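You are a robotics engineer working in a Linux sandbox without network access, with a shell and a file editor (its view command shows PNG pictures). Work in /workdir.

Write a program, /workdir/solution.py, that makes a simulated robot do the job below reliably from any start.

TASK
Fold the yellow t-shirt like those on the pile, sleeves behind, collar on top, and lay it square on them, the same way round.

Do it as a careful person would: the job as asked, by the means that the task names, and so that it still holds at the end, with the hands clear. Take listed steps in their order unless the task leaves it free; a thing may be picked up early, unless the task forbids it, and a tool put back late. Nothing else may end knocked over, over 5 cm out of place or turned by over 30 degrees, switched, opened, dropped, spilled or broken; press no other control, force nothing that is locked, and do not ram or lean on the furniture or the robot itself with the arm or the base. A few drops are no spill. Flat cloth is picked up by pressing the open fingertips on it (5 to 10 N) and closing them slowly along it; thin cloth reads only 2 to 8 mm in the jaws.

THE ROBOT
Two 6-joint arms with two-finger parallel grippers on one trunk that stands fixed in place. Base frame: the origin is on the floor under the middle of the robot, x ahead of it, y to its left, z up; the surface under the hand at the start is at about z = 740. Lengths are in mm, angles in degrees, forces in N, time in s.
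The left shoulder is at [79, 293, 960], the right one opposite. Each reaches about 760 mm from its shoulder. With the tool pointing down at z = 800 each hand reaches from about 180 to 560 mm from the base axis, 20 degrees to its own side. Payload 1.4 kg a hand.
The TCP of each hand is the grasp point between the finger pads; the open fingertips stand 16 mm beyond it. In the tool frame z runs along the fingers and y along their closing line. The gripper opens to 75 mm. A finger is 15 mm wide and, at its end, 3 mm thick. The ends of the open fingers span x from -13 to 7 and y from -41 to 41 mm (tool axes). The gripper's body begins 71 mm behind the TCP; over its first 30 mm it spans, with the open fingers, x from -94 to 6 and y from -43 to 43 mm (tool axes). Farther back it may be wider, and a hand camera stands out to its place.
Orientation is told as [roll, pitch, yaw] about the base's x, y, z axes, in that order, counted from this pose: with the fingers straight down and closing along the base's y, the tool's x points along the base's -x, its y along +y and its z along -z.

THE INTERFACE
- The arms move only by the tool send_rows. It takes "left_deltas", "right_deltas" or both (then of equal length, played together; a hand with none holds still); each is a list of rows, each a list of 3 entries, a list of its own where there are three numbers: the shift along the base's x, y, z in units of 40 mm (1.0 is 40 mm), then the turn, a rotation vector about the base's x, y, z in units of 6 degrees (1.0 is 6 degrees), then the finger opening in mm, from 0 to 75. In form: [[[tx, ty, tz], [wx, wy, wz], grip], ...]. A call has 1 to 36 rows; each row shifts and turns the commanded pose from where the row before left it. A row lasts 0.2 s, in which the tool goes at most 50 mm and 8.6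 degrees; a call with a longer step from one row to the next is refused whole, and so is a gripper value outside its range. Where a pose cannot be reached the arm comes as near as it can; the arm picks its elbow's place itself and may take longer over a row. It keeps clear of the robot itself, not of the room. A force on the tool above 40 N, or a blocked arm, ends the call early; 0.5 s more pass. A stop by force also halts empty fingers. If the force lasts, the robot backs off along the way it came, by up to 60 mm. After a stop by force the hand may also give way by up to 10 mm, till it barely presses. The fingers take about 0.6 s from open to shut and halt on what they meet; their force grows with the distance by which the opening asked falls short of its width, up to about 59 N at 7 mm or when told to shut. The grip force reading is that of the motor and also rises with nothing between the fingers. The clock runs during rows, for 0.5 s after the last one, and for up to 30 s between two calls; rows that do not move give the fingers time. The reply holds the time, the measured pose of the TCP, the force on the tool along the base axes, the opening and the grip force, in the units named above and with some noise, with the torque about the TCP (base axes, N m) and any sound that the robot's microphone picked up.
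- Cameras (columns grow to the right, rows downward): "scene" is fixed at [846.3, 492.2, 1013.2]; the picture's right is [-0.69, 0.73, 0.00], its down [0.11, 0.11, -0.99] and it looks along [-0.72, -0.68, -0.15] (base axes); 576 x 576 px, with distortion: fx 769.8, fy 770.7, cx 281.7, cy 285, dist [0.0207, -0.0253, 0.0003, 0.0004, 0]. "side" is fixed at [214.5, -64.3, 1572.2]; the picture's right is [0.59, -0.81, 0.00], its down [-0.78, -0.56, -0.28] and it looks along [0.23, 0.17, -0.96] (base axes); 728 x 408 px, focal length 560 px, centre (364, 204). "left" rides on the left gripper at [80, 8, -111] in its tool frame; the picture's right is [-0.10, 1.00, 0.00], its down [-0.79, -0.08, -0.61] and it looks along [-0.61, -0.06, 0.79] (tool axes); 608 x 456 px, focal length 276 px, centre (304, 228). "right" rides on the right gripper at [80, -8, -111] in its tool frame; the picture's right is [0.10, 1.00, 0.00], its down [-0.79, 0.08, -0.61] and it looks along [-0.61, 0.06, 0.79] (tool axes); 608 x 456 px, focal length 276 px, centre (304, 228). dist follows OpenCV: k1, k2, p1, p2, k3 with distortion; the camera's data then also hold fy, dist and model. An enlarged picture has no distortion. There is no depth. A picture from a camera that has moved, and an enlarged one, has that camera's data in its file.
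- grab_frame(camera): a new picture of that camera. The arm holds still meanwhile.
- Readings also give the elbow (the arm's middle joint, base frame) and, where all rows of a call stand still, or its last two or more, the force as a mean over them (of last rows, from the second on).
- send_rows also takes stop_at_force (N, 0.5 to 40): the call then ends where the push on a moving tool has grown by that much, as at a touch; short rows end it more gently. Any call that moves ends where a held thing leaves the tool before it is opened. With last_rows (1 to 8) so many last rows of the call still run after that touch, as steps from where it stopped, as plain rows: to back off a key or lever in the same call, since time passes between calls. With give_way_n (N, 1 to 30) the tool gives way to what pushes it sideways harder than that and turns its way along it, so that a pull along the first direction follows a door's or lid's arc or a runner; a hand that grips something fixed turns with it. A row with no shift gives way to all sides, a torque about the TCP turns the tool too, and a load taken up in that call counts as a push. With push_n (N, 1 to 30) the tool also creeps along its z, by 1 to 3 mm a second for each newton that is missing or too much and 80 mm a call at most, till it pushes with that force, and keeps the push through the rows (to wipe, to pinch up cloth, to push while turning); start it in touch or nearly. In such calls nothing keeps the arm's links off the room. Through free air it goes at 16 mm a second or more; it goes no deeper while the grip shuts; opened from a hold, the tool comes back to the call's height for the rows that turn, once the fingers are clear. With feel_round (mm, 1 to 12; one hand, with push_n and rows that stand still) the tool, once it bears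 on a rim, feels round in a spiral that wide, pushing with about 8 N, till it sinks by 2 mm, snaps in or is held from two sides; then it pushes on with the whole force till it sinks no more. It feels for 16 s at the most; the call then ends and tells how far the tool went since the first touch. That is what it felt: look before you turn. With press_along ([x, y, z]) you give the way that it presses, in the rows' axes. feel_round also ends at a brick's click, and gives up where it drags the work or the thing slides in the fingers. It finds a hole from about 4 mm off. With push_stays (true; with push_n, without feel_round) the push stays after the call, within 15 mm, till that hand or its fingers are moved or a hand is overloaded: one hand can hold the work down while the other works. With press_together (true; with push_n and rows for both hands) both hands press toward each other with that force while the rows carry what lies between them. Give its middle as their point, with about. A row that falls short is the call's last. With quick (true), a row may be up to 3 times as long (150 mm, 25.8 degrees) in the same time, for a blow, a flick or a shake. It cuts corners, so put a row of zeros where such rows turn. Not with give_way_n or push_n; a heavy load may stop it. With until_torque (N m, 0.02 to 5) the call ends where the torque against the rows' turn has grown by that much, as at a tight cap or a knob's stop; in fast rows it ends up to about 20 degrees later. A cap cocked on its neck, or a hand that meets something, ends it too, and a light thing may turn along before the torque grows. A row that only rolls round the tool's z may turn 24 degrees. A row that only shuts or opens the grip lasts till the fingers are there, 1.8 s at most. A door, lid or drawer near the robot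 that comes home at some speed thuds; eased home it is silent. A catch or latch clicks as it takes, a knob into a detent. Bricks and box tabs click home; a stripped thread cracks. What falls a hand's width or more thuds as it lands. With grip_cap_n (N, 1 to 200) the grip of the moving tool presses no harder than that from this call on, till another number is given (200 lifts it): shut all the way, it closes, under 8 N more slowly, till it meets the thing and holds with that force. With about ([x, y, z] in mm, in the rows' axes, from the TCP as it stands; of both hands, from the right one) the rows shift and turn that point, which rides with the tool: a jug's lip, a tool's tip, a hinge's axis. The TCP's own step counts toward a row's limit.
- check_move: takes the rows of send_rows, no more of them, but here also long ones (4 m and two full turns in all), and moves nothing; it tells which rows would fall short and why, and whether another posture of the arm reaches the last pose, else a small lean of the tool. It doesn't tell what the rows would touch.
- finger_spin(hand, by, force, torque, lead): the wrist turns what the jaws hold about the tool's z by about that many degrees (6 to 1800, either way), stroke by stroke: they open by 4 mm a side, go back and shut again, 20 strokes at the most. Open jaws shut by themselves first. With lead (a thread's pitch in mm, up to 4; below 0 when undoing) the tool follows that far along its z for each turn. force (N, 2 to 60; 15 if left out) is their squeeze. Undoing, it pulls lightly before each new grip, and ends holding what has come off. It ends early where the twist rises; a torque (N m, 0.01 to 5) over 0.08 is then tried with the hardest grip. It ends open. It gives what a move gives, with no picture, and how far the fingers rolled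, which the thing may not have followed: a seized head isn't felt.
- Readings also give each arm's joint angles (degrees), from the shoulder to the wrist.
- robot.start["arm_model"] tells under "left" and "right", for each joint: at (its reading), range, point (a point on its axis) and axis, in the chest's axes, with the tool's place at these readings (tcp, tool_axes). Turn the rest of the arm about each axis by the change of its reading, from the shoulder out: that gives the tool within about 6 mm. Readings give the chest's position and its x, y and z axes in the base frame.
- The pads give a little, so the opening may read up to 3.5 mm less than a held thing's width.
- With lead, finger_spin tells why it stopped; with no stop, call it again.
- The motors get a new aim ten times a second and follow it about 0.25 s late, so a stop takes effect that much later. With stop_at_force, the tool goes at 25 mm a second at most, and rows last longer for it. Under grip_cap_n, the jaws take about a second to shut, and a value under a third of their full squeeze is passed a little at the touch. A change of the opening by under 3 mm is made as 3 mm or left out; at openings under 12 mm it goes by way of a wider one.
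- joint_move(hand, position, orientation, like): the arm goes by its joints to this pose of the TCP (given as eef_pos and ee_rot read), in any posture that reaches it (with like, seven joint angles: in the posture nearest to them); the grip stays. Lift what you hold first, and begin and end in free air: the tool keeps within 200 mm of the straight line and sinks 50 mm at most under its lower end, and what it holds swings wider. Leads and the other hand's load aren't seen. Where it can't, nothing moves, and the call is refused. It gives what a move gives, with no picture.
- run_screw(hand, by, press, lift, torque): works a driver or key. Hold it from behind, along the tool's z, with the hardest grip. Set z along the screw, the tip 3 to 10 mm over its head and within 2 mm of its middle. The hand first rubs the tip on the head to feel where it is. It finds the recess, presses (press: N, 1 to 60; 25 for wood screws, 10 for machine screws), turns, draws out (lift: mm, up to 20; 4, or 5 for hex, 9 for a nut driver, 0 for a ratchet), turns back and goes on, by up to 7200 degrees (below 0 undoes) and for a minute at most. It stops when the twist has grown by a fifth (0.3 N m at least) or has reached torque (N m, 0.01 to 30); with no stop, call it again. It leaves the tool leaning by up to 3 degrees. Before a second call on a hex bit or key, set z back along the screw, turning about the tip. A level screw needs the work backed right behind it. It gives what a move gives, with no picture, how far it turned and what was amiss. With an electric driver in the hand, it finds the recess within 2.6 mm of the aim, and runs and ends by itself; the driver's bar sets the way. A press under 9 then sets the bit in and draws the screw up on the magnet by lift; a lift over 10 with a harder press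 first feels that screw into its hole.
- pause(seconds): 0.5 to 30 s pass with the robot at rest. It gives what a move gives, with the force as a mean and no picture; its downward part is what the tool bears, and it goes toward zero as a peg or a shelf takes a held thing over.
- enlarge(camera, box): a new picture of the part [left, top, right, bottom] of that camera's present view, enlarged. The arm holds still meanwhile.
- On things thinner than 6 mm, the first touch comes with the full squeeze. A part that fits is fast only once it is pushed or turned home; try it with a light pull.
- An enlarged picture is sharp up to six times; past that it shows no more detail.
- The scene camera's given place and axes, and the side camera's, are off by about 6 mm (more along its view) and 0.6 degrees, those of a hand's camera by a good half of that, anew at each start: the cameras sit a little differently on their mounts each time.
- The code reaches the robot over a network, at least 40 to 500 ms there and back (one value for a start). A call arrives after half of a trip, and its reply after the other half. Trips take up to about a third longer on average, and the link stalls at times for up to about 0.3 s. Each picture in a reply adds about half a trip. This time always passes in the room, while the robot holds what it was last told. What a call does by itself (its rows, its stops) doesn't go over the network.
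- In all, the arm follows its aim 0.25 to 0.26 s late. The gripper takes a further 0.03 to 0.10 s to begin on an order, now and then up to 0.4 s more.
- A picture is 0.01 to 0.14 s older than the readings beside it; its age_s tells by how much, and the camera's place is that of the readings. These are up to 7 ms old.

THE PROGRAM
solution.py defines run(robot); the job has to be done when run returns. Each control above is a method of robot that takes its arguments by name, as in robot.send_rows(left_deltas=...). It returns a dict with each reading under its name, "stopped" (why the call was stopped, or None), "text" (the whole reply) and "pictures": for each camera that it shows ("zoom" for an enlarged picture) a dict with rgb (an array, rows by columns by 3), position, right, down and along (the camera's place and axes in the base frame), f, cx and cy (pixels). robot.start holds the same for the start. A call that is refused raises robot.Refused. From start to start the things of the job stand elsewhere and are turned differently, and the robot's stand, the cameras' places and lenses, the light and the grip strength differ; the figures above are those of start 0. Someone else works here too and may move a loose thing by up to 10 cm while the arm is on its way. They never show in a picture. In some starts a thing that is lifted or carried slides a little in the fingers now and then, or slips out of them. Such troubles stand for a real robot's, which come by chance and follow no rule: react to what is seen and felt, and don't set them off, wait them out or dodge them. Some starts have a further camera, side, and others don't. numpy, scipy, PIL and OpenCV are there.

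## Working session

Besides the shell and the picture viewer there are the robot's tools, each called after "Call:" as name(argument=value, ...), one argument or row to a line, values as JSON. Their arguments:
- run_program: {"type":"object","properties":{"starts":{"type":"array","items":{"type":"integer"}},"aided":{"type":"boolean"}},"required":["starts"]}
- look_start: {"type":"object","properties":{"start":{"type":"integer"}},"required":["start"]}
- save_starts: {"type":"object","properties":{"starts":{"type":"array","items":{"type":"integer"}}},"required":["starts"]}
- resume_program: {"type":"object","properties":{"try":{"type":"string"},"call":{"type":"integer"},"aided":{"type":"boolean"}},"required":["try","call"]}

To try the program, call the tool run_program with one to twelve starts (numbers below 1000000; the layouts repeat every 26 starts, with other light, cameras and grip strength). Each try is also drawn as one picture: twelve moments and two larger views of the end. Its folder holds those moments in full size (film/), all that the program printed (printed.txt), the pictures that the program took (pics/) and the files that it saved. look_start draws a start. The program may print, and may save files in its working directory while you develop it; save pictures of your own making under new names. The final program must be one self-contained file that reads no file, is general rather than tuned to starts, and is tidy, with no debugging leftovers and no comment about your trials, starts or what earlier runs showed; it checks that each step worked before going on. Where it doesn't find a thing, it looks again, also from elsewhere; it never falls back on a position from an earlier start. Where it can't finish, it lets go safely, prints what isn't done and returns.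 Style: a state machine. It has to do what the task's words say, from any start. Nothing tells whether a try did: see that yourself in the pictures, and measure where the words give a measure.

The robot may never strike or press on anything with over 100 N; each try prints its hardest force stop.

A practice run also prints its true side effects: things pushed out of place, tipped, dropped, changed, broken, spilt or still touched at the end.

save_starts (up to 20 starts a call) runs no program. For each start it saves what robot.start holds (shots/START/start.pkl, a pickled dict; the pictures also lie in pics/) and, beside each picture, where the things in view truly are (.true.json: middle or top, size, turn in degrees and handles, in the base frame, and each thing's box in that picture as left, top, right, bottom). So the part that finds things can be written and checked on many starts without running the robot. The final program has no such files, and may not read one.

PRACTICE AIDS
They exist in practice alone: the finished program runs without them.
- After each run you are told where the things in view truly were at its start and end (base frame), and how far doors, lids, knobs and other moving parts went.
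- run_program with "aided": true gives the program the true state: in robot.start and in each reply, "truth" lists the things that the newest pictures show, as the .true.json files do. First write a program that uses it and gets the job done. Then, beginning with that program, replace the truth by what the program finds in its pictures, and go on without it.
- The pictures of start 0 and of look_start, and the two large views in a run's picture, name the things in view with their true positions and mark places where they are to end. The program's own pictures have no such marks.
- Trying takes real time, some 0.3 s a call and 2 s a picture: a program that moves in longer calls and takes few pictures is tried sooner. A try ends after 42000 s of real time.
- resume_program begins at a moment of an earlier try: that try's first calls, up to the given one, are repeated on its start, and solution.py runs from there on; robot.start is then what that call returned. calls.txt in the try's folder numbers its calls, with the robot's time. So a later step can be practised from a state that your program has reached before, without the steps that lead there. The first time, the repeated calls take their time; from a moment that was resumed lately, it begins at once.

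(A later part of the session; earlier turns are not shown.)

View /workdir/dev/v.jpg

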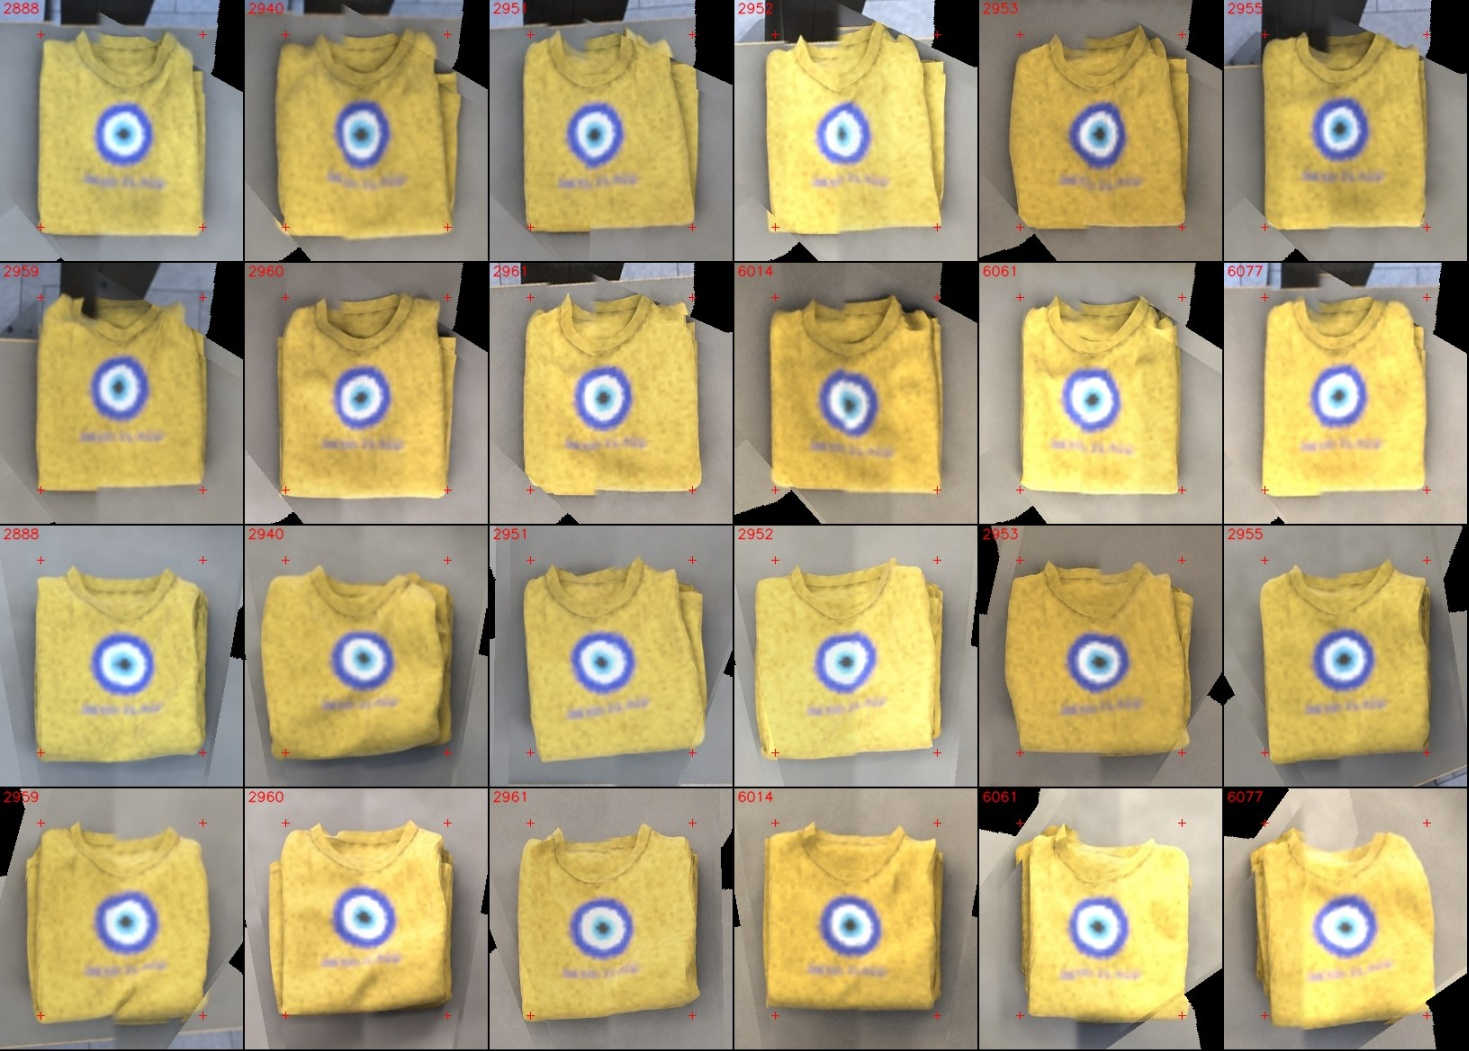

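```bash
cd /workdir; cat src/a_motion.py
```

```text
"""Fold a t-shirt that lies face down and lay it square on the pile beside it."""
from collections import Counter

import cv2
import numpy as np
from scipy.spatial.transform import Rotation

TABLE = 740.0                                   # height of the work surface
UP = np.array([0.0, 0.0, 1.0])
TOOL_DOWN = np.diag([-1.0, 1.0, -1.0])
TIP = np.array([-3.0, 0.0, 16.0])               # between the fingertips, tool axes
JOINTS = [0, 1, 3, 4, 5, 6]                     # the readings that are real joints
STICTION = np.array([0.35, 1.1, 1.0, 1.1, 0.4, 0.7])     # degrees a joint trails its aim
SOFTNESS = np.array([0.72, 0.72, 0.72, 5.7, 5.7, 5.7])   # degrees per N m
CAMERA = np.array([83.0, 0.0, -127.0])          # a hand's camera from the fingertips, tool axes


class Trouble(Exception):
    """A step could not be carried out as planned."""


# ---------------------------------------------------------------- geometry

def turn(axis, degrees):
    """Rotation matrix about a unit axis."""
    x, y, z = axis
    c, s = np.cos(np.radians(degrees)), np.sin(np.radians(degrees))
    k = 1 - c
    return np.array([[c + x * x * k, x * y * k - z * s, x * z * k + y * s],
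                     [y * x * k + z * s, c + y * y * k, y * z * k - x * s],
                     [z * x * k - y * s, z * y * k + x * s, c + z * z * k]])


def rotvec(matrix):
    return Rotation.from_matrix(matrix).as_rotvec(degrees=True)


def from_rotvec(vector):
    angle = np.linalg.norm(vector)
    return turn(vector / angle, angle) if angle > 1e-9 else np.eye(3)


def attitude(roll=0.0, pitch=0.0, yaw=0.0):
    """Tool axes for the robot's own roll, pitch and yaw."""
    return turn(UP, yaw) @ turn((0, 1, 0), pitch) @ turn((1, 0, 0), roll) @ TOOL_DOWN


def heading(degrees):
    return np.array([np.cos(np.radians(degrees)), np.sin(np.radians(degrees)), 0.0])


def bearing(vector):
    return float(np.degrees(np.arctan2(vector[1], vector[0])))


def wrap(degrees):
    return (degrees + 180.0) % 360.0 - 180.0


def ease(count):
    """Fractions of a motion that starts and ends softly, without the leading zero."""
    t = np.arange(1, count + 1) / count
    return 0.4 * t + 0.6 * (3 - 2 * t) * t * t


class Frame:
    """A place on the table: u runs along the heading, v to its left."""

    def __init__(self, x, y, angle):
        self.origin = np.array([x, y, 0.0])
        self.angle = float(angle)
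        self.u, self.v = heading(angle), heading(angle + 90)

    def point(self, u, v, z=TABLE):
        return self.origin + np.multiply.outer(u, self.u) + np.multiply.outer(v, self.v) + z * UP

    def local(self, points):
        offset = np.asarray(points)[..., :2] - self.origin[:2]
        return np.stack([offset @ self.u[:2], offset @ self.v[:2]], -1)


class Pose:
    """Fingertip place, tool axes, finger opening and downward press of one hand."""

    def __init__(self, tip, axes, grip, press=0.0):
        self.tip, self.axes, self.grip, self.press = np.array(tip, float), axes, grip, press

    def but(self, shift=0.0, **changes):
        fields = dict(tip=self.tip + shift, axes=self.axes, grip=self.grip, press=self.press)
        return Pose(**{**fields, **changes})

    def toward(self, other, t):
        axes = from_rotvec(t * rotvec(other.axes @ self.axes.T)) @ self.axes
        return Pose(self.tip + t * (other.tip - self.tip), axes,
                    self.grip + t * (other.grip - self.grip),
                    self.press + t * (other.press - self.press))


# ---------------------------------------------------------------- the arms

class Arm:
    """Kinematics, calibration and command state of one arm."""

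    def __init__(self, name, start):
        model, chest = start["arm_model"][name], np.array(start["chest position"])
        self.name, self.side = name, 1 if name == "left" else -1
        self.zero = np.array(model["at"])[JOINTS]
        self.limits = np.array(model["range"])[JOINTS]
        self.points = np.array(model["point"])[JOINTS] + chest
        axes = np.array(model["axis"])[JOINTS]
        self.axes = axes / np.linalg.norm(axes, axis=1)[:, None]
        self.tcp = np.array(model["tcp"]) + chest
        self.tool = Rotation.from_matrix(np.array(model["tool_axes"]).T).as_matrix()
        self.errors = np.zeros(15)      # joint zeros, camera turn and shift, base shift
        self.tones = 0.1, 0.5           # how yellow the bare table and the cloth are to its camera
        self.read(start)
        self.aim = self.q.copy()        # the joint angles that the robot is commanded to
        self.trim = np.zeros(6)
        self.goal = self.pose()

    def read(self, reply):
        self.q = np.array(reply[self.name + "_joint angles"])[JOINTS]
        self.gap = reply[self.name + "_finger_gap"]

    def holds(self):
        """Whether there is cloth between the jaws."""
        return self.goal.grip == 0 and 0.6 < self.gap < 25

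    def chain(self, q):
        """TCP, tool axes, and every joint's point and axis at these joint angles."""
        rot, shift, points, axes = np.eye(3), np.zeros(3), [], []
        for point, axis, angle in zip(self.points, self.axes, q - self.zero):
            points.append(rot @ point + shift)
            axes.append(rot @ axis)
            step = turn(axis, angle)
            shift = shift + rot @ (point - step @ point)
            rot = rot @ step
        return rot @ self.tcp + shift, rot @ self.tool, np.array(points), np.array(axes)

    def true_chain(self, q, errors=None):
        errors = self.errors if errors is None else errors
        tcp, tool, points, axes = self.chain(q + errors[:6])
        return tcp + errors[12:], tool, points + errors[12:], axes

    def pose(self, q=None):
        tcp, tool, _, _ = self.true_chain(self.q if q is None else q)
        return Pose(tcp + tool @ TIP, tool, self.gap)

    def solve(self, pose, seed=None, margin=3.5):
        """Joint readings that put the hand at the pose, or None."""
        q = np.array(self.q if seed is None else seed)
        target = pose.tip - pose.axes @ TIP
        low, high = self.limits[:, 0] + margin, self.limits[:, 1] - margin
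        low[2] = 20 + margin                    # the elbow is never stretched straight
        for _ in range(40):
            tcp, tool, points, axes = self.true_chain(q)
            miss = np.r_[target - tcp, 200 * np.radians(rotvec(pose.axes @ tool.T))]
            if np.linalg.norm(miss) < 0.3:
                return q
            jacobian = np.c_[np.cross(axes, tcp - points), 200 * axes].T
            step = np.degrees(jacobian.T @ np.linalg.solve(jacobian @ jacobian.T + 100 * np.eye(6), miss))
            moved = np.clip(q + step * min(1.0, 25 / np.abs(step).max()), low, high)
            if np.abs(moved - q).max() < 0.01:
                break
            q = moved
        return None

    def leans(self, tips, yaws, least=0.0):
        """For a path of tips, tool axes that lean about the closing line no more than reach demands."""
        pitches, q = [least], self.zero
        for tip, yaw in zip(tips, np.broadcast_to(yaws, len(tips))):
            tip = tip + 15 * heading(bearing(tip - self.points[0]))       # reach to spare
            for pitch in np.arange(max(least, pitches[-1] - 4), 62, 2):
                found = self.solve(Pose(tip, attitude(0, -pitch, yaw), 0), q, margin=5)
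                if found is not None:
                    break
            else:
                raise Trouble(f"the {self.name} hand does not reach {np.round(tip)}")
            q = found
            pitches.append(pitch)
        steps = np.abs(np.subtract.outer(np.arange(len(tips)), np.arange(len(tips))))
        pitches = (np.array(pitches[1:]) - 3.0 * steps).max(1)
        return [attitude(0, -pitch, yaw) for pitch, yaw in zip(pitches, np.broadcast_to(yaws, len(tips)))]

    def within_reach(self, path, seed=None):
        """The path with the tool tipped away from the shoulder, or toward it, as far as reach demands."""
        def tipped(pose, degrees):
            return pose.but(axes=turn(heading(bearing(pose.tip - self.points[0]) + 90), -degrees) @ pose.axes)
        needs, q = [], self.q if seed is None else seed
        for pose in path:
            last = needs[-1] if needs else 0
            for degrees in sorted(range(-40, 70, 2), key=lambda d: abs(d - np.sign(last) * max(abs(last) - 4, 0))):
                found = self.solve(tipped(pose, degrees), q, margin=5)
                if found is not None:
                    break
            else:
                raise Trouble(f"the {self.name} hand does not reach {np.round(pose.tip)}")
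            q = found
            needs.append(degrees)
        slope = 2.5 * np.abs(np.subtract.outer(np.arange(len(path)), np.arange(len(path))))
        needs = np.maximum(needs - slope, 0).max(1) + np.minimum(needs + slope, 0).min(1)
        return [tipped(pose, degrees) for pose, degrees in zip(path, needs)]

    def aims(self, poses):
        """Joint commands for the poses, with a lead for friction and for the press."""
        q, commands = self.q, []
        drag = np.clip((self.aim - self.q) / STICTION, -1, 1)
        for pose in poses:
            ahead = self.solve(pose, q, margin=1)
            if ahead is None:
                raise Trouble(f"the {self.name} hand does not reach {np.round(pose.tip)}")
            drag = np.clip(drag + (ahead - q) / 0.25, -1, 1)
            q = ahead
            _, _, points, axes = self.true_chain(q)
            torque = np.cross(axes, pose.tip - points) @ (-pose.press * UP) / 1000
            command = q + STICTION * drag + SOFTNESS * torque + self.trim
            commands.append(np.clip(command, self.limits[:, 0] + 1.5, self.limits[:, 1] - 1.5))
        return commands

    def rows(self, commands, grips):
        """Rows for send_rows, and for each the share that it uses of the longest step allowed."""
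        tcp, tool, _, _ = self.chain(self.aim)
        rows, shares = [], []
        for command, grip in zip(commands, grips):
            next_tcp, next_tool, _, _ = self.chain(command)
            shift, spin = next_tcp - tcp, rotvec(next_tool @ tool.T)
            rows.append([(shift / 40).tolist(), (spin / 6).tolist(), float(np.clip(grip, 0, 75))])
            shares.append(max(np.linalg.norm(shift) / 48, np.linalg.norm(spin) / 8.3))
            tcp, tool = next_tcp, next_tool
        return rows, shares


class Rig:
    """Moves both arms along poses given in true coordinates."""

    def __init__(self, robot):
        self.robot = robot
        self.left, self.right = Arm("left", robot.start), Arm("right", robot.start)
        self.arms = (self.left, self.right)
        self.doubted = None             # where the shirt was last thought to have moved from

    def other(self, arm):
        return self.right if arm is self.left else self.left

    def take(self, reply):
        for arm in self.arms:
            arm.read(reply)

    def plan(self, paths):
        """Rows for paths played together; a step that is too long is split."""
        count = max(len(path) for path in paths.values())
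        paths = {arm: path + [path[-1]] * (count - len(path)) for arm, path in paths.items()}
        aims = {arm: arm.aims(path) for arm, path in paths.items()}
        shares = [arm.rows(aims[arm], [0] * count)[1] for arm in paths]
        parts = np.ceil(np.max(shares, 0) * 1.02 + 1e-6).astype(int)
        plans = {}
        for arm, path in paths.items():
            commands, grips = [], []
            for before, after, pose, n in zip([arm.aim] + aims[arm], aims[arm], path, parts):
                commands += [before + (after - before) * k / n for k in range(1, n + 1)]
                grips += [pose.grip] * n
            plans[arm] = commands, arm.rows(commands, grips)[0]
        return plans

    def follow(self, paths):
        """Play one list of poses per arm. Raises Trouble where the robot stops or falls short."""
        plans = self.plan(paths)
        count = len(next(iter(plans.values()))[0])
        for first in range(0, count, 36):
            last = min(first + 36, count)
            deltas = {arm.name + "_deltas": rows[first:last] for arm, (_, rows) in plans.items()}
            reply = self.robot.send_rows(**deltas)
            self.take(reply)
            short = [f"{key}: {reply[key]}" for key in reply if "out of reach" in key]
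            if reply["stopped"] or short:
                for arm in paths:
                    arm.aim, arm.trim = arm.q.copy(), np.zeros(6)
                    arm.goal = arm.pose().but(grip=paths[arm][0].grip)
                raise Trouble(str(reply["stopped"] or short[0]))
            for arm, (commands, _) in plans.items():
                arm.aim = commands[last - 1]
        for arm, path in paths.items():
            arm.goal = path[-1]

    def carry(self, paths):
        """Follow paths on which the tools may tip as reach demands."""
        self.follow({arm: arm.within_reach(path) for arm, path in paths.items()})

    def hindrance(self, paths):
        """What keeps the arms from following the paths; nothing if they stay clear of the robot and of each other."""
        stride = -(-max(len(path) for path in paths.values()) // 35)
        thinned = {arm: path[stride - 1::stride] + path[-1:] for arm, path in paths.items()}
        try:
            deltas = {arm.name + "_deltas": arm.rows(arm.aims(path), [pose.grip for pose in path])[0]
                      for arm, path in thinned.items()}
        except Trouble as trouble:
            return str(trouble)
        verdict = self.robot.check_move(**deltas)["text"]
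        return "" if "every row is in reach" in verdict else verdict

    def allows(self, paths):
        return not self.hindrance(paths)

    @staticmethod
    def line(legs, speed=30.0, spin=6.0):
        """Straight paths of equal length, for {arm: (from, to)}; speeds are per row."""
        count = 1
        for start, end in legs.values():
            count = max(count, np.linalg.norm(end.tip - start.tip) / speed,
                        np.linalg.norm(rotvec(end.axes @ start.axes.T)) / spin)
        return {arm: [start.toward(end, t).but(grip=end.grip) for t in ease(int(np.ceil(count)))]
                for arm, (start, end) in legs.items()}

    def route(self, *stations, speed=30.0, spin=6.0):
        """Paths through stations, each a dict of poses by arm."""
        at = {arm: arm.goal for station in stations for arm in station}
        paths = {arm: [] for arm in at}
        for station in stations:
            legs = {arm: (at[arm], station.get(arm, at[arm])) for arm in at}
            for arm, part in self.line(legs, speed, spin).items():
                paths[arm] += part
            at.update(station)
        return paths

    def go(self, *stations, speed=30.0, spin=6.0):
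        self.follow(self.route(*stations, speed=speed, spin=spin))

    def sweep(self, station):
        """Paths to a station through free air, straight in the joints."""
        legs, count = {}, 1
        for arm, pose in station.items():
            start, end = arm.solve(arm.goal, margin=0), arm.solve(pose, arm.zero)
            if end is None:
                raise Trouble(f"the {arm.name} hand does not reach {np.round(pose.tip)}")
            legs[arm] = arm.q if start is None else start, end
            count = max(count, np.linalg.norm(pose.tip - arm.goal.tip) / 36,
                        np.linalg.norm(rotvec(pose.axes @ arm.goal.axes.T)) / 6.3)
        paths = {}
        for arm, (start, end) in legs.items():
            floor = min(arm.goal.tip[2], station[arm].tip[2])
            poses = [arm.pose(start + t * (end - start)) for t in ease(int(count) + 1)]
            paths[arm] = [pose.but(max(floor - pose.tip[2], 0) * UP, grip=station[arm].grip) for pose in poses]
        return paths

    def tries(self, station):
        """Move to the station if there is a clear way; tells whether there was."""
        for way in (self.sweep, self.route):
            paths = way(station)
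            if self.allows(paths):
                self.follow(paths)
                return True
        return False

    def travel(self, station):
        """Bring empty hands to a station: together, or one by one with the other out of the way."""
        station = {arm: arm.within_reach([pose], arm.zero)[0] for arm, pose in station.items()}
        if self.tries(station):
            return
        waiting = [arm for arm in self.arms if not arm.holds()]
        for lift in (0, 0, 40):
            for arm in waiting if lift else ():
                self.tries({arm: arm.within_reach([arm.goal.but(lift * UP)])[0]})
            waiting = [arm for arm in waiting if not self.tries({arm: self.rest(arm)})]
        for arm, pose in station.items():
            if not self.tries({arm: pose}):
                raise Trouble(f"the {arm.name} hand finds no clear way to {np.round(pose.tip)}")

    @staticmethod
    def rest(arm):
        return Pose((340, arm.side * 250, 945), attitude(), 0)

    def withdraw(self):
        """From any state: open the jaws, lift the hands and bring the arms to rest by their joints."""
        for arm in self.arms:
            lift = np.clip(TABLE + 150 - arm.pose().tip[2], 0, 120)
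            rows = [[[0, 0, share * lift / 40], [0, 0, 0], 30] for share in (0, 0.1, 0.2, 0.2, 0.25, 0.25)]
            self.take(self.robot.send_rows(**{arm.name + "_deltas": rows}))
        for arm in self.arms:
            pose = self.rest(arm)
            q = arm.solve(pose, arm.zero)
            tcp, tool, _, _ = arm.chain(q)
            angles = Rotation.from_matrix(tool @ TOOL_DOWN.T).as_euler("xyz", degrees=True)
            try:
                self.take(self.robot.joint_move(hand=arm.name, position=tcp.tolist(), orientation=angles.tolist(),
                                                like=np.insert(q, 2, 0).tolist()))
            except self.robot.Refused:
                q, pose = arm.q.copy(), arm.pose()
            arm.aim, arm.goal = q, pose.but(grip=30)

    def settle(self, arms):
        """Take out what friction has left between the hands and their goals."""
        for attempt in range(2):
            off = [arm for arm in arms if np.linalg.norm(arm.pose().tip - arm.goal.tip) > 2]
            if not off:
                break
            for arm in off:
                wanted = arm.solve(arm.goal, margin=0)
                if attempt and wanted is not None:
                    arm.trim = np.clip(0.8 * (wanted - arm.q), -1.5, 1.5)
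            self.follow({arm: [arm.goal] * 2 for arm in off})
        for arm in arms:
            arm.trim = np.zeros(6)
```

```bash
cd /workdir; cat src/b_vision.py
```

```text
# ---------------------------------------------------------------- seeing

CLOTH, PACKAGE = TABLE + 3, TABLE + 12          # heights of the flat shirt's outline and of the folded one's
# Half of a t-shirt's outline as (along from the hem, across from the middle): hem corner,
# armpit, lower and upper end of the sleeve, shoulder, collar. It is fitted to what is seen.
PATTERN = np.array([(0, 166.5), (262, 167), (246.5, 204.5), (341, 264), (405.5, 152), (441, 62)])
# The top edge from the middle outward, as (across, along from the collar's tips).
COLLAR_LINE = np.array([(0, -12), (25, -10), (38, -5), (51, 0), (62, -7), (152, -43)])
HAND_MASK = np.array([(304, 178), (326, 188), (345, 235), (404, 290), (412, 322), (492, 332), (500, 456),
                      (108, 456), (116, 332), (196, 322), (204, 290), (263, 235), (282, 188)])
IS_CLOTH = 0.42                                 # of the way from the table's colour to the shirt's
ERROR_SPREAD = np.array([1.5, 1.5, 1.5, 3, 3, 3] + [0.4] * 3 + [3] * 3 + [6] * 3)


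def yellowness(rgb):
    """Green over blue: unlike red, it also tells overexposed cloth from a table in warm light."""
    image = cv2.GaussianBlur(rgb, (0, 0), 0.8).astype(np.float32)
    return (image[..., 1] - image[..., 2]) / (image.max(2) + 25)


def sample(image, pixels, outside=0.0):
    pixels = np.asarray(pixels, np.float32) - 0.5
    return cv2.remap(image, pixels[..., 0], pixels[..., 1], cv2.INTER_LINEAR, borderValue=outside)


class View:
    """A picture from a hand's camera, with its place corrected by the arm's calibration."""

    def __init__(self, rig, arm, picture):
        self.arm, self.q, self.rgb = arm, arm.q.copy(), picture["rgb"]
        self.focal, self.centre = picture["f"], np.array([picture["cx"], picture["cy"]])
        tcp, tool, _, _ = arm.chain(self.q)
        self.mount_place = tool.T @ (np.array(picture["position"]) - tcp)
        self.mount_axes = tool.T @ np.array([picture["right"], picture["down"], picture["along"]]).T
        self.yellow = yellowness(self.rgb)
        self.locate()
        self.clear = self.unhidden(rig.other(arm))

    def placed(self, errors):
        tcp, tool, _, _ = self.arm.true_chain(self.q, errors)
        return tcp + tool @ (self.mount_place + errors[9:12]), tool @ from_rotvec(errors[6:9]) @ self.mount_axes

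    def locate(self):
        self.place, self.axes = self.placed(self.arm.errors)

    def project(self, points, placed=None):
        place, axes = placed or (self.place, self.axes)
        local = (points - place) @ axes
        return self.centre + self.focal * local[..., :2] / np.maximum(local[..., 2:], 1.0)

    def rays(self, pixels):
        flat = (np.asarray(pixels, float) - self.centre) / self.focal
        return np.concatenate([flat, np.ones_like(flat[..., :1])], -1) @ self.axes.T

    def cloth(self, pixels):
        """How much a grid of pixels looks like cloth: 0 is the bare table and 1 the shirt."""
        bare, cloth = self.arm.tones
        return (sample(self.yellow, pixels) - bare) / (cloth - bare)

    def sees(self, points):
        return (sample(self.clear, self.project(points)) > 0.99) & ((points - self.place) @ self.axes[:, 2] > 30)

    def shows(self, points):
        """For a grid of points: where the picture shows cloth, and where it shows something else."""
        seen, cloth = self.sees(points), self.cloth(self.project(points)) > IS_CLOTH
        return seen & cloth, seen & ~cloth

    def unhidden(self, other):
        """1 where neither the camera's own shut hand nor the other arm is in the way."""
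        clear = np.ones(self.yellow.shape, np.uint8)
        cv2.fillPoly(clear, [HAND_MASK], 0)
        tcp, tool, joints, _ = other.true_chain(other.q)
        body = tcp + tool @ (-44, 0, -85)
        limbs = [(tcp + tool @ TIP, body, 14, 66), (body, joints[4], 66, 50), (joints[4], joints[3], 50, 50),
                 (body, tcp + tool @ (85, 0, -111), 22, 28), (joints[3], joints[2], 48, 52)]
        rays = self.rays(np.stack(np.meshgrid(np.arange(2, clear.shape[1], 4), np.arange(2, clear.shape[0], 4)), -1))
        rays /= np.linalg.norm(rays, axis=-1, keepdims=True)
        free = np.ones(rays.shape[:2], bool)
        for start, end, first, last in limbs:
            for t in np.linspace(0, 1, 9):
                offset = start + t * (end - start) - self.place
                free &= offset @ offset - np.maximum(rays @ offset, 0) ** 2 > (first + t * (last - first)) ** 2
        return clear * cv2.resize(free.astype(np.float32), clear.shape[::-1], interpolation=cv2.INTER_NEAREST)

    def edges(self, points, normals, reach):
        """Where the cloth ends near the points, along their outward normals.

        Gives the indices of the points with a clear edge, the edges' pixels and their normals."""
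        pixels = self.project(points)
        along = self.project(points + np.cross(UP, normals)) - pixels
        along /= np.linalg.norm(along, axis=1)[:, None] + 1e-9
        across = np.c_[-along[:, 1], along[:, 0]]
        scale = ((self.project(points + normals) - pixels) * across).sum(1)
        across *= np.sign(scale)[:, None]
        width = np.clip(np.abs(scale) * reach, 2, 60)
        steps = np.arange(-int(width.max()) - 3, int(width.max()) + 3.1, 0.5)
        lines = pixels[:, None] + across[:, None] * steps[None, :, None]
        cloth, clear = self.cloth(lines), sample(self.clear, lines)
        drop = (cloth[:, :-12] - cloth[:, 12:]) * (np.minimum(clear[:, :-12], clear[:, 12:]) > 0.99)
        drop *= np.abs(steps[6:-6]) <= width[:, None]
        best = drop.argmax(1)
        found = np.flatnonzero((drop.max(1) > 0.5) & ((points - self.place) @ self.axes[:, 2] > 30))
        offsets = []
        for i in found:
            ramp = cloth[i, best[i]:best[i] + 13]
            middle = (ramp[0] + ramp[-1]) / 2
            k = np.argmax(ramp < middle)
            offsets.append(steps[best[i] + k - 1] + 0.5 * (ramp[k - 1] - middle) / (ramp[k - 1] - ramp[k]))
        return found, pixels[found] + across[found] * np.array(offsets)[:, None], across[found]


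def balance(views):
    """Find how yellow the bare table and the cloth are to each camera, from its views of the work area."""
    points = Frame(0, 0, 0).point(*np.meshgrid(np.arange(200, 720, 5), np.arange(-500, 501, 5)), CLOTH)
    for arm in {view.arm for view in views}:
        tones = np.concatenate([sample(view.yellow, view.project(points))[view.sees(points)]
                                for view in views if view.arm is arm])
        split = np.percentile(tones, (5, 95)).mean()
        bare = np.median(tones[tones <= split])
        arm.tones = bare, max(np.median(tones[tones >= split]), bare + 0.15)


class Plan:
    """The views merged into one picture of a level plane, seen from above."""
    CELL, X0, Y0, SHAPE = 2.5, 80.0, -820.0, (340, 580)

    def __init__(self, views, z=CLOTH):
        rows, columns = np.indices(self.SHAPE)
        self.points = np.stack([self.X0 + rows * self.CELL, self.Y0 + columns * self.CELL, np.full(self.SHAPE, z)], -1)
        total, cloth = np.zeros(self.SHAPE), np.zeros(self.SHAPE)
        for view in views:
            pixels, offset = view.project(self.points), self.points - view.place
            weight = sample(view.clear, pixels) * (offset @ view.axes[:, 2] > 30)
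            weight = weight * (offset[..., 2] ** 2 / (offset ** 2).sum(-1)) ** 2
            total += weight
            cloth += weight * np.clip(2.5 * (view.cloth(pixels) - IS_CLOTH) + 0.5, 0, 1)
        self.seen = total > 0.01
        self.cloth = cloth / np.maximum(total, 1e-6) * self.seen


def outline(pattern):
    """The closed outline of a shirt, in its own (u, v)."""
    return np.r_[pattern, pattern[::-1] * (1, -1)]


def outline_samples(pattern):
    """Points along the shirt's straight edges and their outward normals, in (u, v)."""
    def edges(corners):
        return list(zip(corners, np.roll(corners, -1, 0)))
    points, normals = [], []
    for (a, b), (nominal_a, nominal_b) in zip(edges(outline(pattern)), edges(outline(PATTERN))):
        length = np.linalg.norm(nominal_b - nominal_a)
        if min(nominal_a[0], nominal_b[0]) < PATTERN[-1, 0]:
            t = np.arange(7, length - 6, 7) / length
            points.append(a + t[:, None] * (b - a))
            normals.append(np.tile((b - a)[::-1] * (-1, 1) / np.linalg.norm(b - a), (len(t), 1)))
    return np.concatenate(points), np.concatenate(normals)


def match_pattern(plan):
    """The frame in which a flat shirt best covers the cloth seen, and how well (1 is exact)."""
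    signed = cv2.resize(((2 * plan.cloth - 1) * plan.seen).astype(np.float32), None, fx=0.5, fy=0.5,
                        interpolation=cv2.INTER_AREA)
    cell, half, best = 2 * plan.CELL, 80, (-np.inf, None)
    for angle in range(-180, 180, 4):
        corners = Frame(0, 0, angle).point(*(outline(PATTERN) - (220, 0)).T)
        body = np.zeros((2 * half + 1, 2 * half + 1), np.uint8)
        cv2.fillPoly(body, [np.round(corners[:, 1::-1] / cell + half).astype(np.int32)], 1)
        kernel = 2.0 * body - cv2.dilate(body, np.ones((13, 13), np.uint8))
        score = cv2.filter2D(signed, -1, kernel.astype(np.float32), borderType=cv2.BORDER_CONSTANT)
        row, column = np.unravel_index(score.argmax(), score.shape)
        if score[row, column] / np.abs(kernel).sum() > best[0]:
            middle = np.array([plan.X0 + row * cell, plan.Y0 + column * cell]) - 220 * heading(angle)[:2]
            best = score[row, column] / np.abs(kernel).sum(), Frame(*middle, angle)
    return best[1], best[0]


def fit_shirt(views, frame, pattern, calibrate):
    """Fit the flat shirt's frame to the views; with calibrate, also its pattern and the arms' errors.

    Gives the frame, the pattern and the share of the outline that was found where it should be."""
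    arms = list(dict.fromkeys(view.arm for view in views)) if calibrate else []
    state = np.r_[frame.origin[:2], frame.angle, np.zeros(11 * calibrate), *[arm.errors for arm in arms]]
    spread = np.r_[np.full(11 * calibrate, 1.5), np.tile(ERROR_SPREAD, len(arms))]

    def unpack(state):
        shape = PATTERN + np.r_[0, state[3:14]].reshape(-1, 2) if calibrate else pattern
        errors = {arm: state[14 + 15 * k:29 + 15 * k] for k, arm in enumerate(arms)}
        return Frame(*state[:3]), shape, errors

    def misses(state, matches):
        frame, shape, errors = unpack(state)
        points = frame.point(*outline_samples(shape)[0].T, CLOTH)
        parts = [((view.project(points[found], view.placed(errors[view.arm]) if calibrate else None) - pixels)
                  * across).sum(1) for view, (found, pixels, across) in zip(views, matches)]
        return np.concatenate(parts)

    for reach in (50, 35, 20, 10, 6) if calibrate else (25, 12, 6):
        frame, shape, _ = unpack(state)
        points, normals = outline_samples(shape)
        matches = [view.edges(frame.point(*points.T, CLOTH), frame.point(*normals.T, 0) - frame.origin, reach)
                   for view in views]
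        if sum(len(found) for found, _, _ in matches) < 20:
            return frame, shape, 0.0
        for _ in range(2):
            miss = misses(state, matches)
            jacobian = np.array([(misses(state + 0.01 * unit, matches) - miss) / 0.01 for unit in np.eye(len(state))]).T
            weight = 0.25 / (1 + (miss / (0.25 * reach)) ** 2)
            prior = np.r_[0.01, 0.01, 0.25, spread ** -2.0]
            state = state - np.linalg.solve(jacobian.T @ (jacobian * weight[:, None]) + np.diag(prior),
                                            jacobian.T @ (weight * miss) + prior * np.r_[0, 0, 0, state[3:]])
        for arm, errors in unpack(state)[2].items():
            arm.errors = errors
        for view in views:
            view.locate()
    frame, shape, _ = unpack(state)
    agreeing = np.concatenate([found for found, _, _ in matches])[np.abs(misses(state, matches)) < 3]
    return frame, shape, len(set(agreeing.tolist())) / len(points)


class Patch:
    """The footprint of a piece of cloth in a frame: what no view shows to be bare."""
    CELL = 2.0

    def __init__(self, views, frame, inside, z=CLOTH, span=((-100, 540), (-320, 320))):
        self.frame = frame
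        self.us, self.vs = (np.arange(low, high + 1, self.CELL) for low, high in span)
        self.points = frame.point(*np.meshgrid(self.us, self.vs, indexing="ij"), z)
        cloth, bare = np.any([view.shows(self.points) for view in views], 0)
        solid = cv2.morphologyEx((cloth & ~bare).astype(np.uint8), cv2.MORPH_OPEN, np.ones((3, 3), np.uint8))
        seed = (inside[1] - self.vs[0]) / self.CELL, (inside[0] - self.us[0]) / self.CELL
        contours = [c for c in cv2.findContours(solid, cv2.RETR_EXTERNAL, cv2.CHAIN_APPROX_NONE)[0]
                    if cv2.contourArea(c) > 1500]
        if not contours:
            raise Trouble("the shirt is not where it should be")
        contour = max(contours, key=lambda c: cv2.pointPolygonTest(c, seed, True))
        self.mask = cv2.drawContours(np.zeros_like(solid), [contour], 0, 1, -1).astype(bool)

    def missing(self, view):
        """The share of the footprint's rim that a later view finds bare. Print and glare amid cloth do not count."""
        depth = self.CELL * cv2.distanceTransform(self.mask.astype(np.uint8), cv2.DIST_L2, 3)
        cloth, other = view.shows(self.points * (1, 1, 0) + CLOTH * UP)
        rim, covered = (depth > 12) & (depth < 26) & (cloth | other), (cloth & self.mask).astype(np.uint8)
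        if covered.any():
            cv2.fillConvexPoly(covered, cv2.convexHull(cv2.findNonZero(covered)), 1)
        return (rim & (covered == 0)).sum() / max(rim.sum(), 1)

    def sides(self, first, last):
        """Rows of u, right edge and left edge, for u from first to last."""
        rows = np.flatnonzero((self.us >= first) & (self.us <= last) & self.mask.any(1))
        mask = self.mask[rows]
        return np.c_[self.us[rows], self.vs[mask.argmax(1)] - 1, self.vs[::-1][mask[:, ::-1].argmax(1)] + 1]

    def ends(self, first, last):
        """Rows of v, near edge and far edge, for v from first to last."""
        columns = np.flatnonzero((self.vs >= first) & (self.vs <= last) & self.mask.any(0))
        mask = self.mask[:, columns]
        return np.c_[self.vs[columns], self.us[mask.argmax(0)] - 1, self.us[::-1][mask[::-1].argmax(0)] + 1]

    def box(self):
        """The middle of the smallest rectangle round the footprint, and the heading of one of its sides."""
        rows, columns = np.nonzero(self.mask)
        middle, _, angle = cv2.minAreaRect(np.float32(np.c_[self.us[rows], self.vs[columns]]))
        return self.frame.point(*middle), self.frame.angle + angle

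    def collar(self):
        """The far end taken as a collar: u of its tips, and its likeness.

        The likeness is by how much a collar fits the end better than a straight edge does."""
        def misfit(v, end):
            line = np.polyfit(v, end, 1)
            return np.abs(end - np.polyval(line, v)).mean(), line[1]
        far = np.median(self.ends(-np.inf, np.inf)[:, 2])
        middle = np.median(self.sides(far - 90, far - 40)[:, 1:].mean(1))
        fits = []
        for centre in middle + np.arange(-25, 26):
            v, _, end = self.ends(centre - 74, centre + 74).T
            if len(v) > 60:
                miss, tips = misfit(v - centre, end - np.interp(np.abs(v - centre), *COLLAR_LINE.T))
                fits.append((miss, tips, misfit(v - centre, end)[0] - miss))
        return min(fits)[1:] if fits else (far, -np.inf)


class Folded:
    """A shirt folded to an oblong. Its frame is at the middle of the near end and heads for the far one."""

    def __init__(self, views, middle, angle, z, half_length=200):
        span = (-half_length, half_length), (-220, 220)
        for _ in range(2):
            patch = Patch(views, Frame(*middle[:2], angle), (0, 0), z, span)
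            near, far = np.median(patch.ends(-np.inf, np.inf)[:, 1:], 0)
            if far - near < 110:
                raise Trouble("the shirt does not look folded")
            u, right, left = patch.sides(near + 20, far - 35).T
            slope, offset = np.polyfit(u, (right + left) / 2, 1)
            v, end, _ = patch.ends(offset + slope * near - 60, offset + slope * near + 60).T
            share = 150.0 ** 2 / (150.0 ** 2 + (far - near) ** 2)       # a short oblong also goes by its end
            middle = patch.frame.point((near + far) / 2, offset + slope * (near + far) / 2)
            angle += np.degrees(np.arctan((1 - share) * slope - share * np.polyfit(v, end, 1)[0]))
        self.frame = Frame(*(middle + (np.median(end) - (near + far) / 2) * heading(angle))[:2], wrap(angle))
        self.patch = Patch(views, self.frame, (100, 0), z, ((-60, 2 * half_length), span[1]))
        self.length, self.likeness = self.patch.collar()
        self.width = float(np.median(left - right))

    def middle(self):
        return self.frame.point(self.length / 2, 0)


def lower_length(views, frame):
    """From the hem to the fold, while a strip is being laid over itself.

    Each hand sees its own side. Glare can only shorten a measure, so the longer one counts for more."""
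    us, lengths = np.arange(-50.0, 320.0), []
    for view in views:
        cloth, _ = view.shows(frame.point(*np.meshgrid(us, view.arm.side * np.arange(10, 71, 4)), PACKAGE))
        cloth = cv2.morphologyEx(cloth.astype(np.uint8), cv2.MORPH_OPEN, np.ones((1, 9), np.uint8))
        lengths.append(np.median(us[::-1][cloth[:, ::-1].argmax(1)]) - np.median(us[cloth.argmax(1)]))
    return max(np.mean(lengths), max(lengths) - 5)


def sight_print(view, near):
    """The direction in which a view shows the round blue print of a shirt's front near a point, or None."""
    def grown(cells):
        return cv2.dilate(disc, np.ones((2 * cells + 1,) * 2, np.uint8))
    steps = np.arange(-150, 151, 1.5)
    points = Frame(*near[:2], 0).point(*np.meshgrid(steps, steps, indexing="ij"), near[2])
    seen, cloth = view.sees(points), view.cloth(view.project(points))
    blue = seen & (cloth < -0.4)
    for contour in cv2.findContours(blue.astype(np.uint8), cv2.RETR_LIST, cv2.CHAIN_APPROX_NONE)[0]:
        disc = cv2.drawContours(np.zeros(blue.shape, np.uint8), [cv2.convexHull(contour)], 0, 1, -1)
        if not 800 < disc.sum() < 4000:
            continue
        if seen[grown(4) > disc].mean() > 0.97 and (cloth[grown(9) > grown(5)] > IS_CLOTH).mean() > 0.7:
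            ray = points[disc > 0].mean(0) - view.place
            return ray / np.linalg.norm(ray)
    return None


def find_print(views, near):
    """Where the print near a point is; None unless two views show all of it."""
    sights = [(view.place, sight_print(view, near)) for view in views]
    sights = [(place, np.eye(3) - np.outer(ray, ray)) for place, ray in sights if ray is not None]
    if len(sights) < 2:
        return None
    return np.linalg.solve(sum(across for _, across in sights), sum(across @ place for place, across in sights))


def find_pile(views):
    """About where the pile is, from the cloth round its print; None if no view shows it."""
    plan = Plan(views, TABLE + 55)
    radius = np.hypot(*(np.indices((61, 61)) - 30)) * plan.CELL
    ring, disc = (np.float32(part) / part.sum() for part in ((radius > 42) & (radius < 72), radius < 26))
    score = np.minimum(cv2.filter2D(np.float32(plan.cloth), -1, ring),
                       cv2.filter2D(np.float32(plan.seen * (1 - plan.cloth)), -1, disc))
    return plan.points[np.unravel_index(score.argmax(), score.shape)] if score.max() > 0.78 else None


def measure_folded(views, near, z, expected=None):
    """The folded shirt near a point. Its collar tells its heading; one that is expected is favoured."""
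    def merit(folded):
        surprise = 0 if expected is None else abs(wrap(folded.frame.angle - expected))
        return folded.likeness + (folded.length - folded.width - surprise) / 30
    middle, angle = Patch(views, Frame(*near[:2], 0), (0, 0), z, ((-200, 200),) * 2).box()
    return max((Folded(views, middle, angle + quarter, z) for quarter in (0, 90, 180, 270)), key=merit)
```

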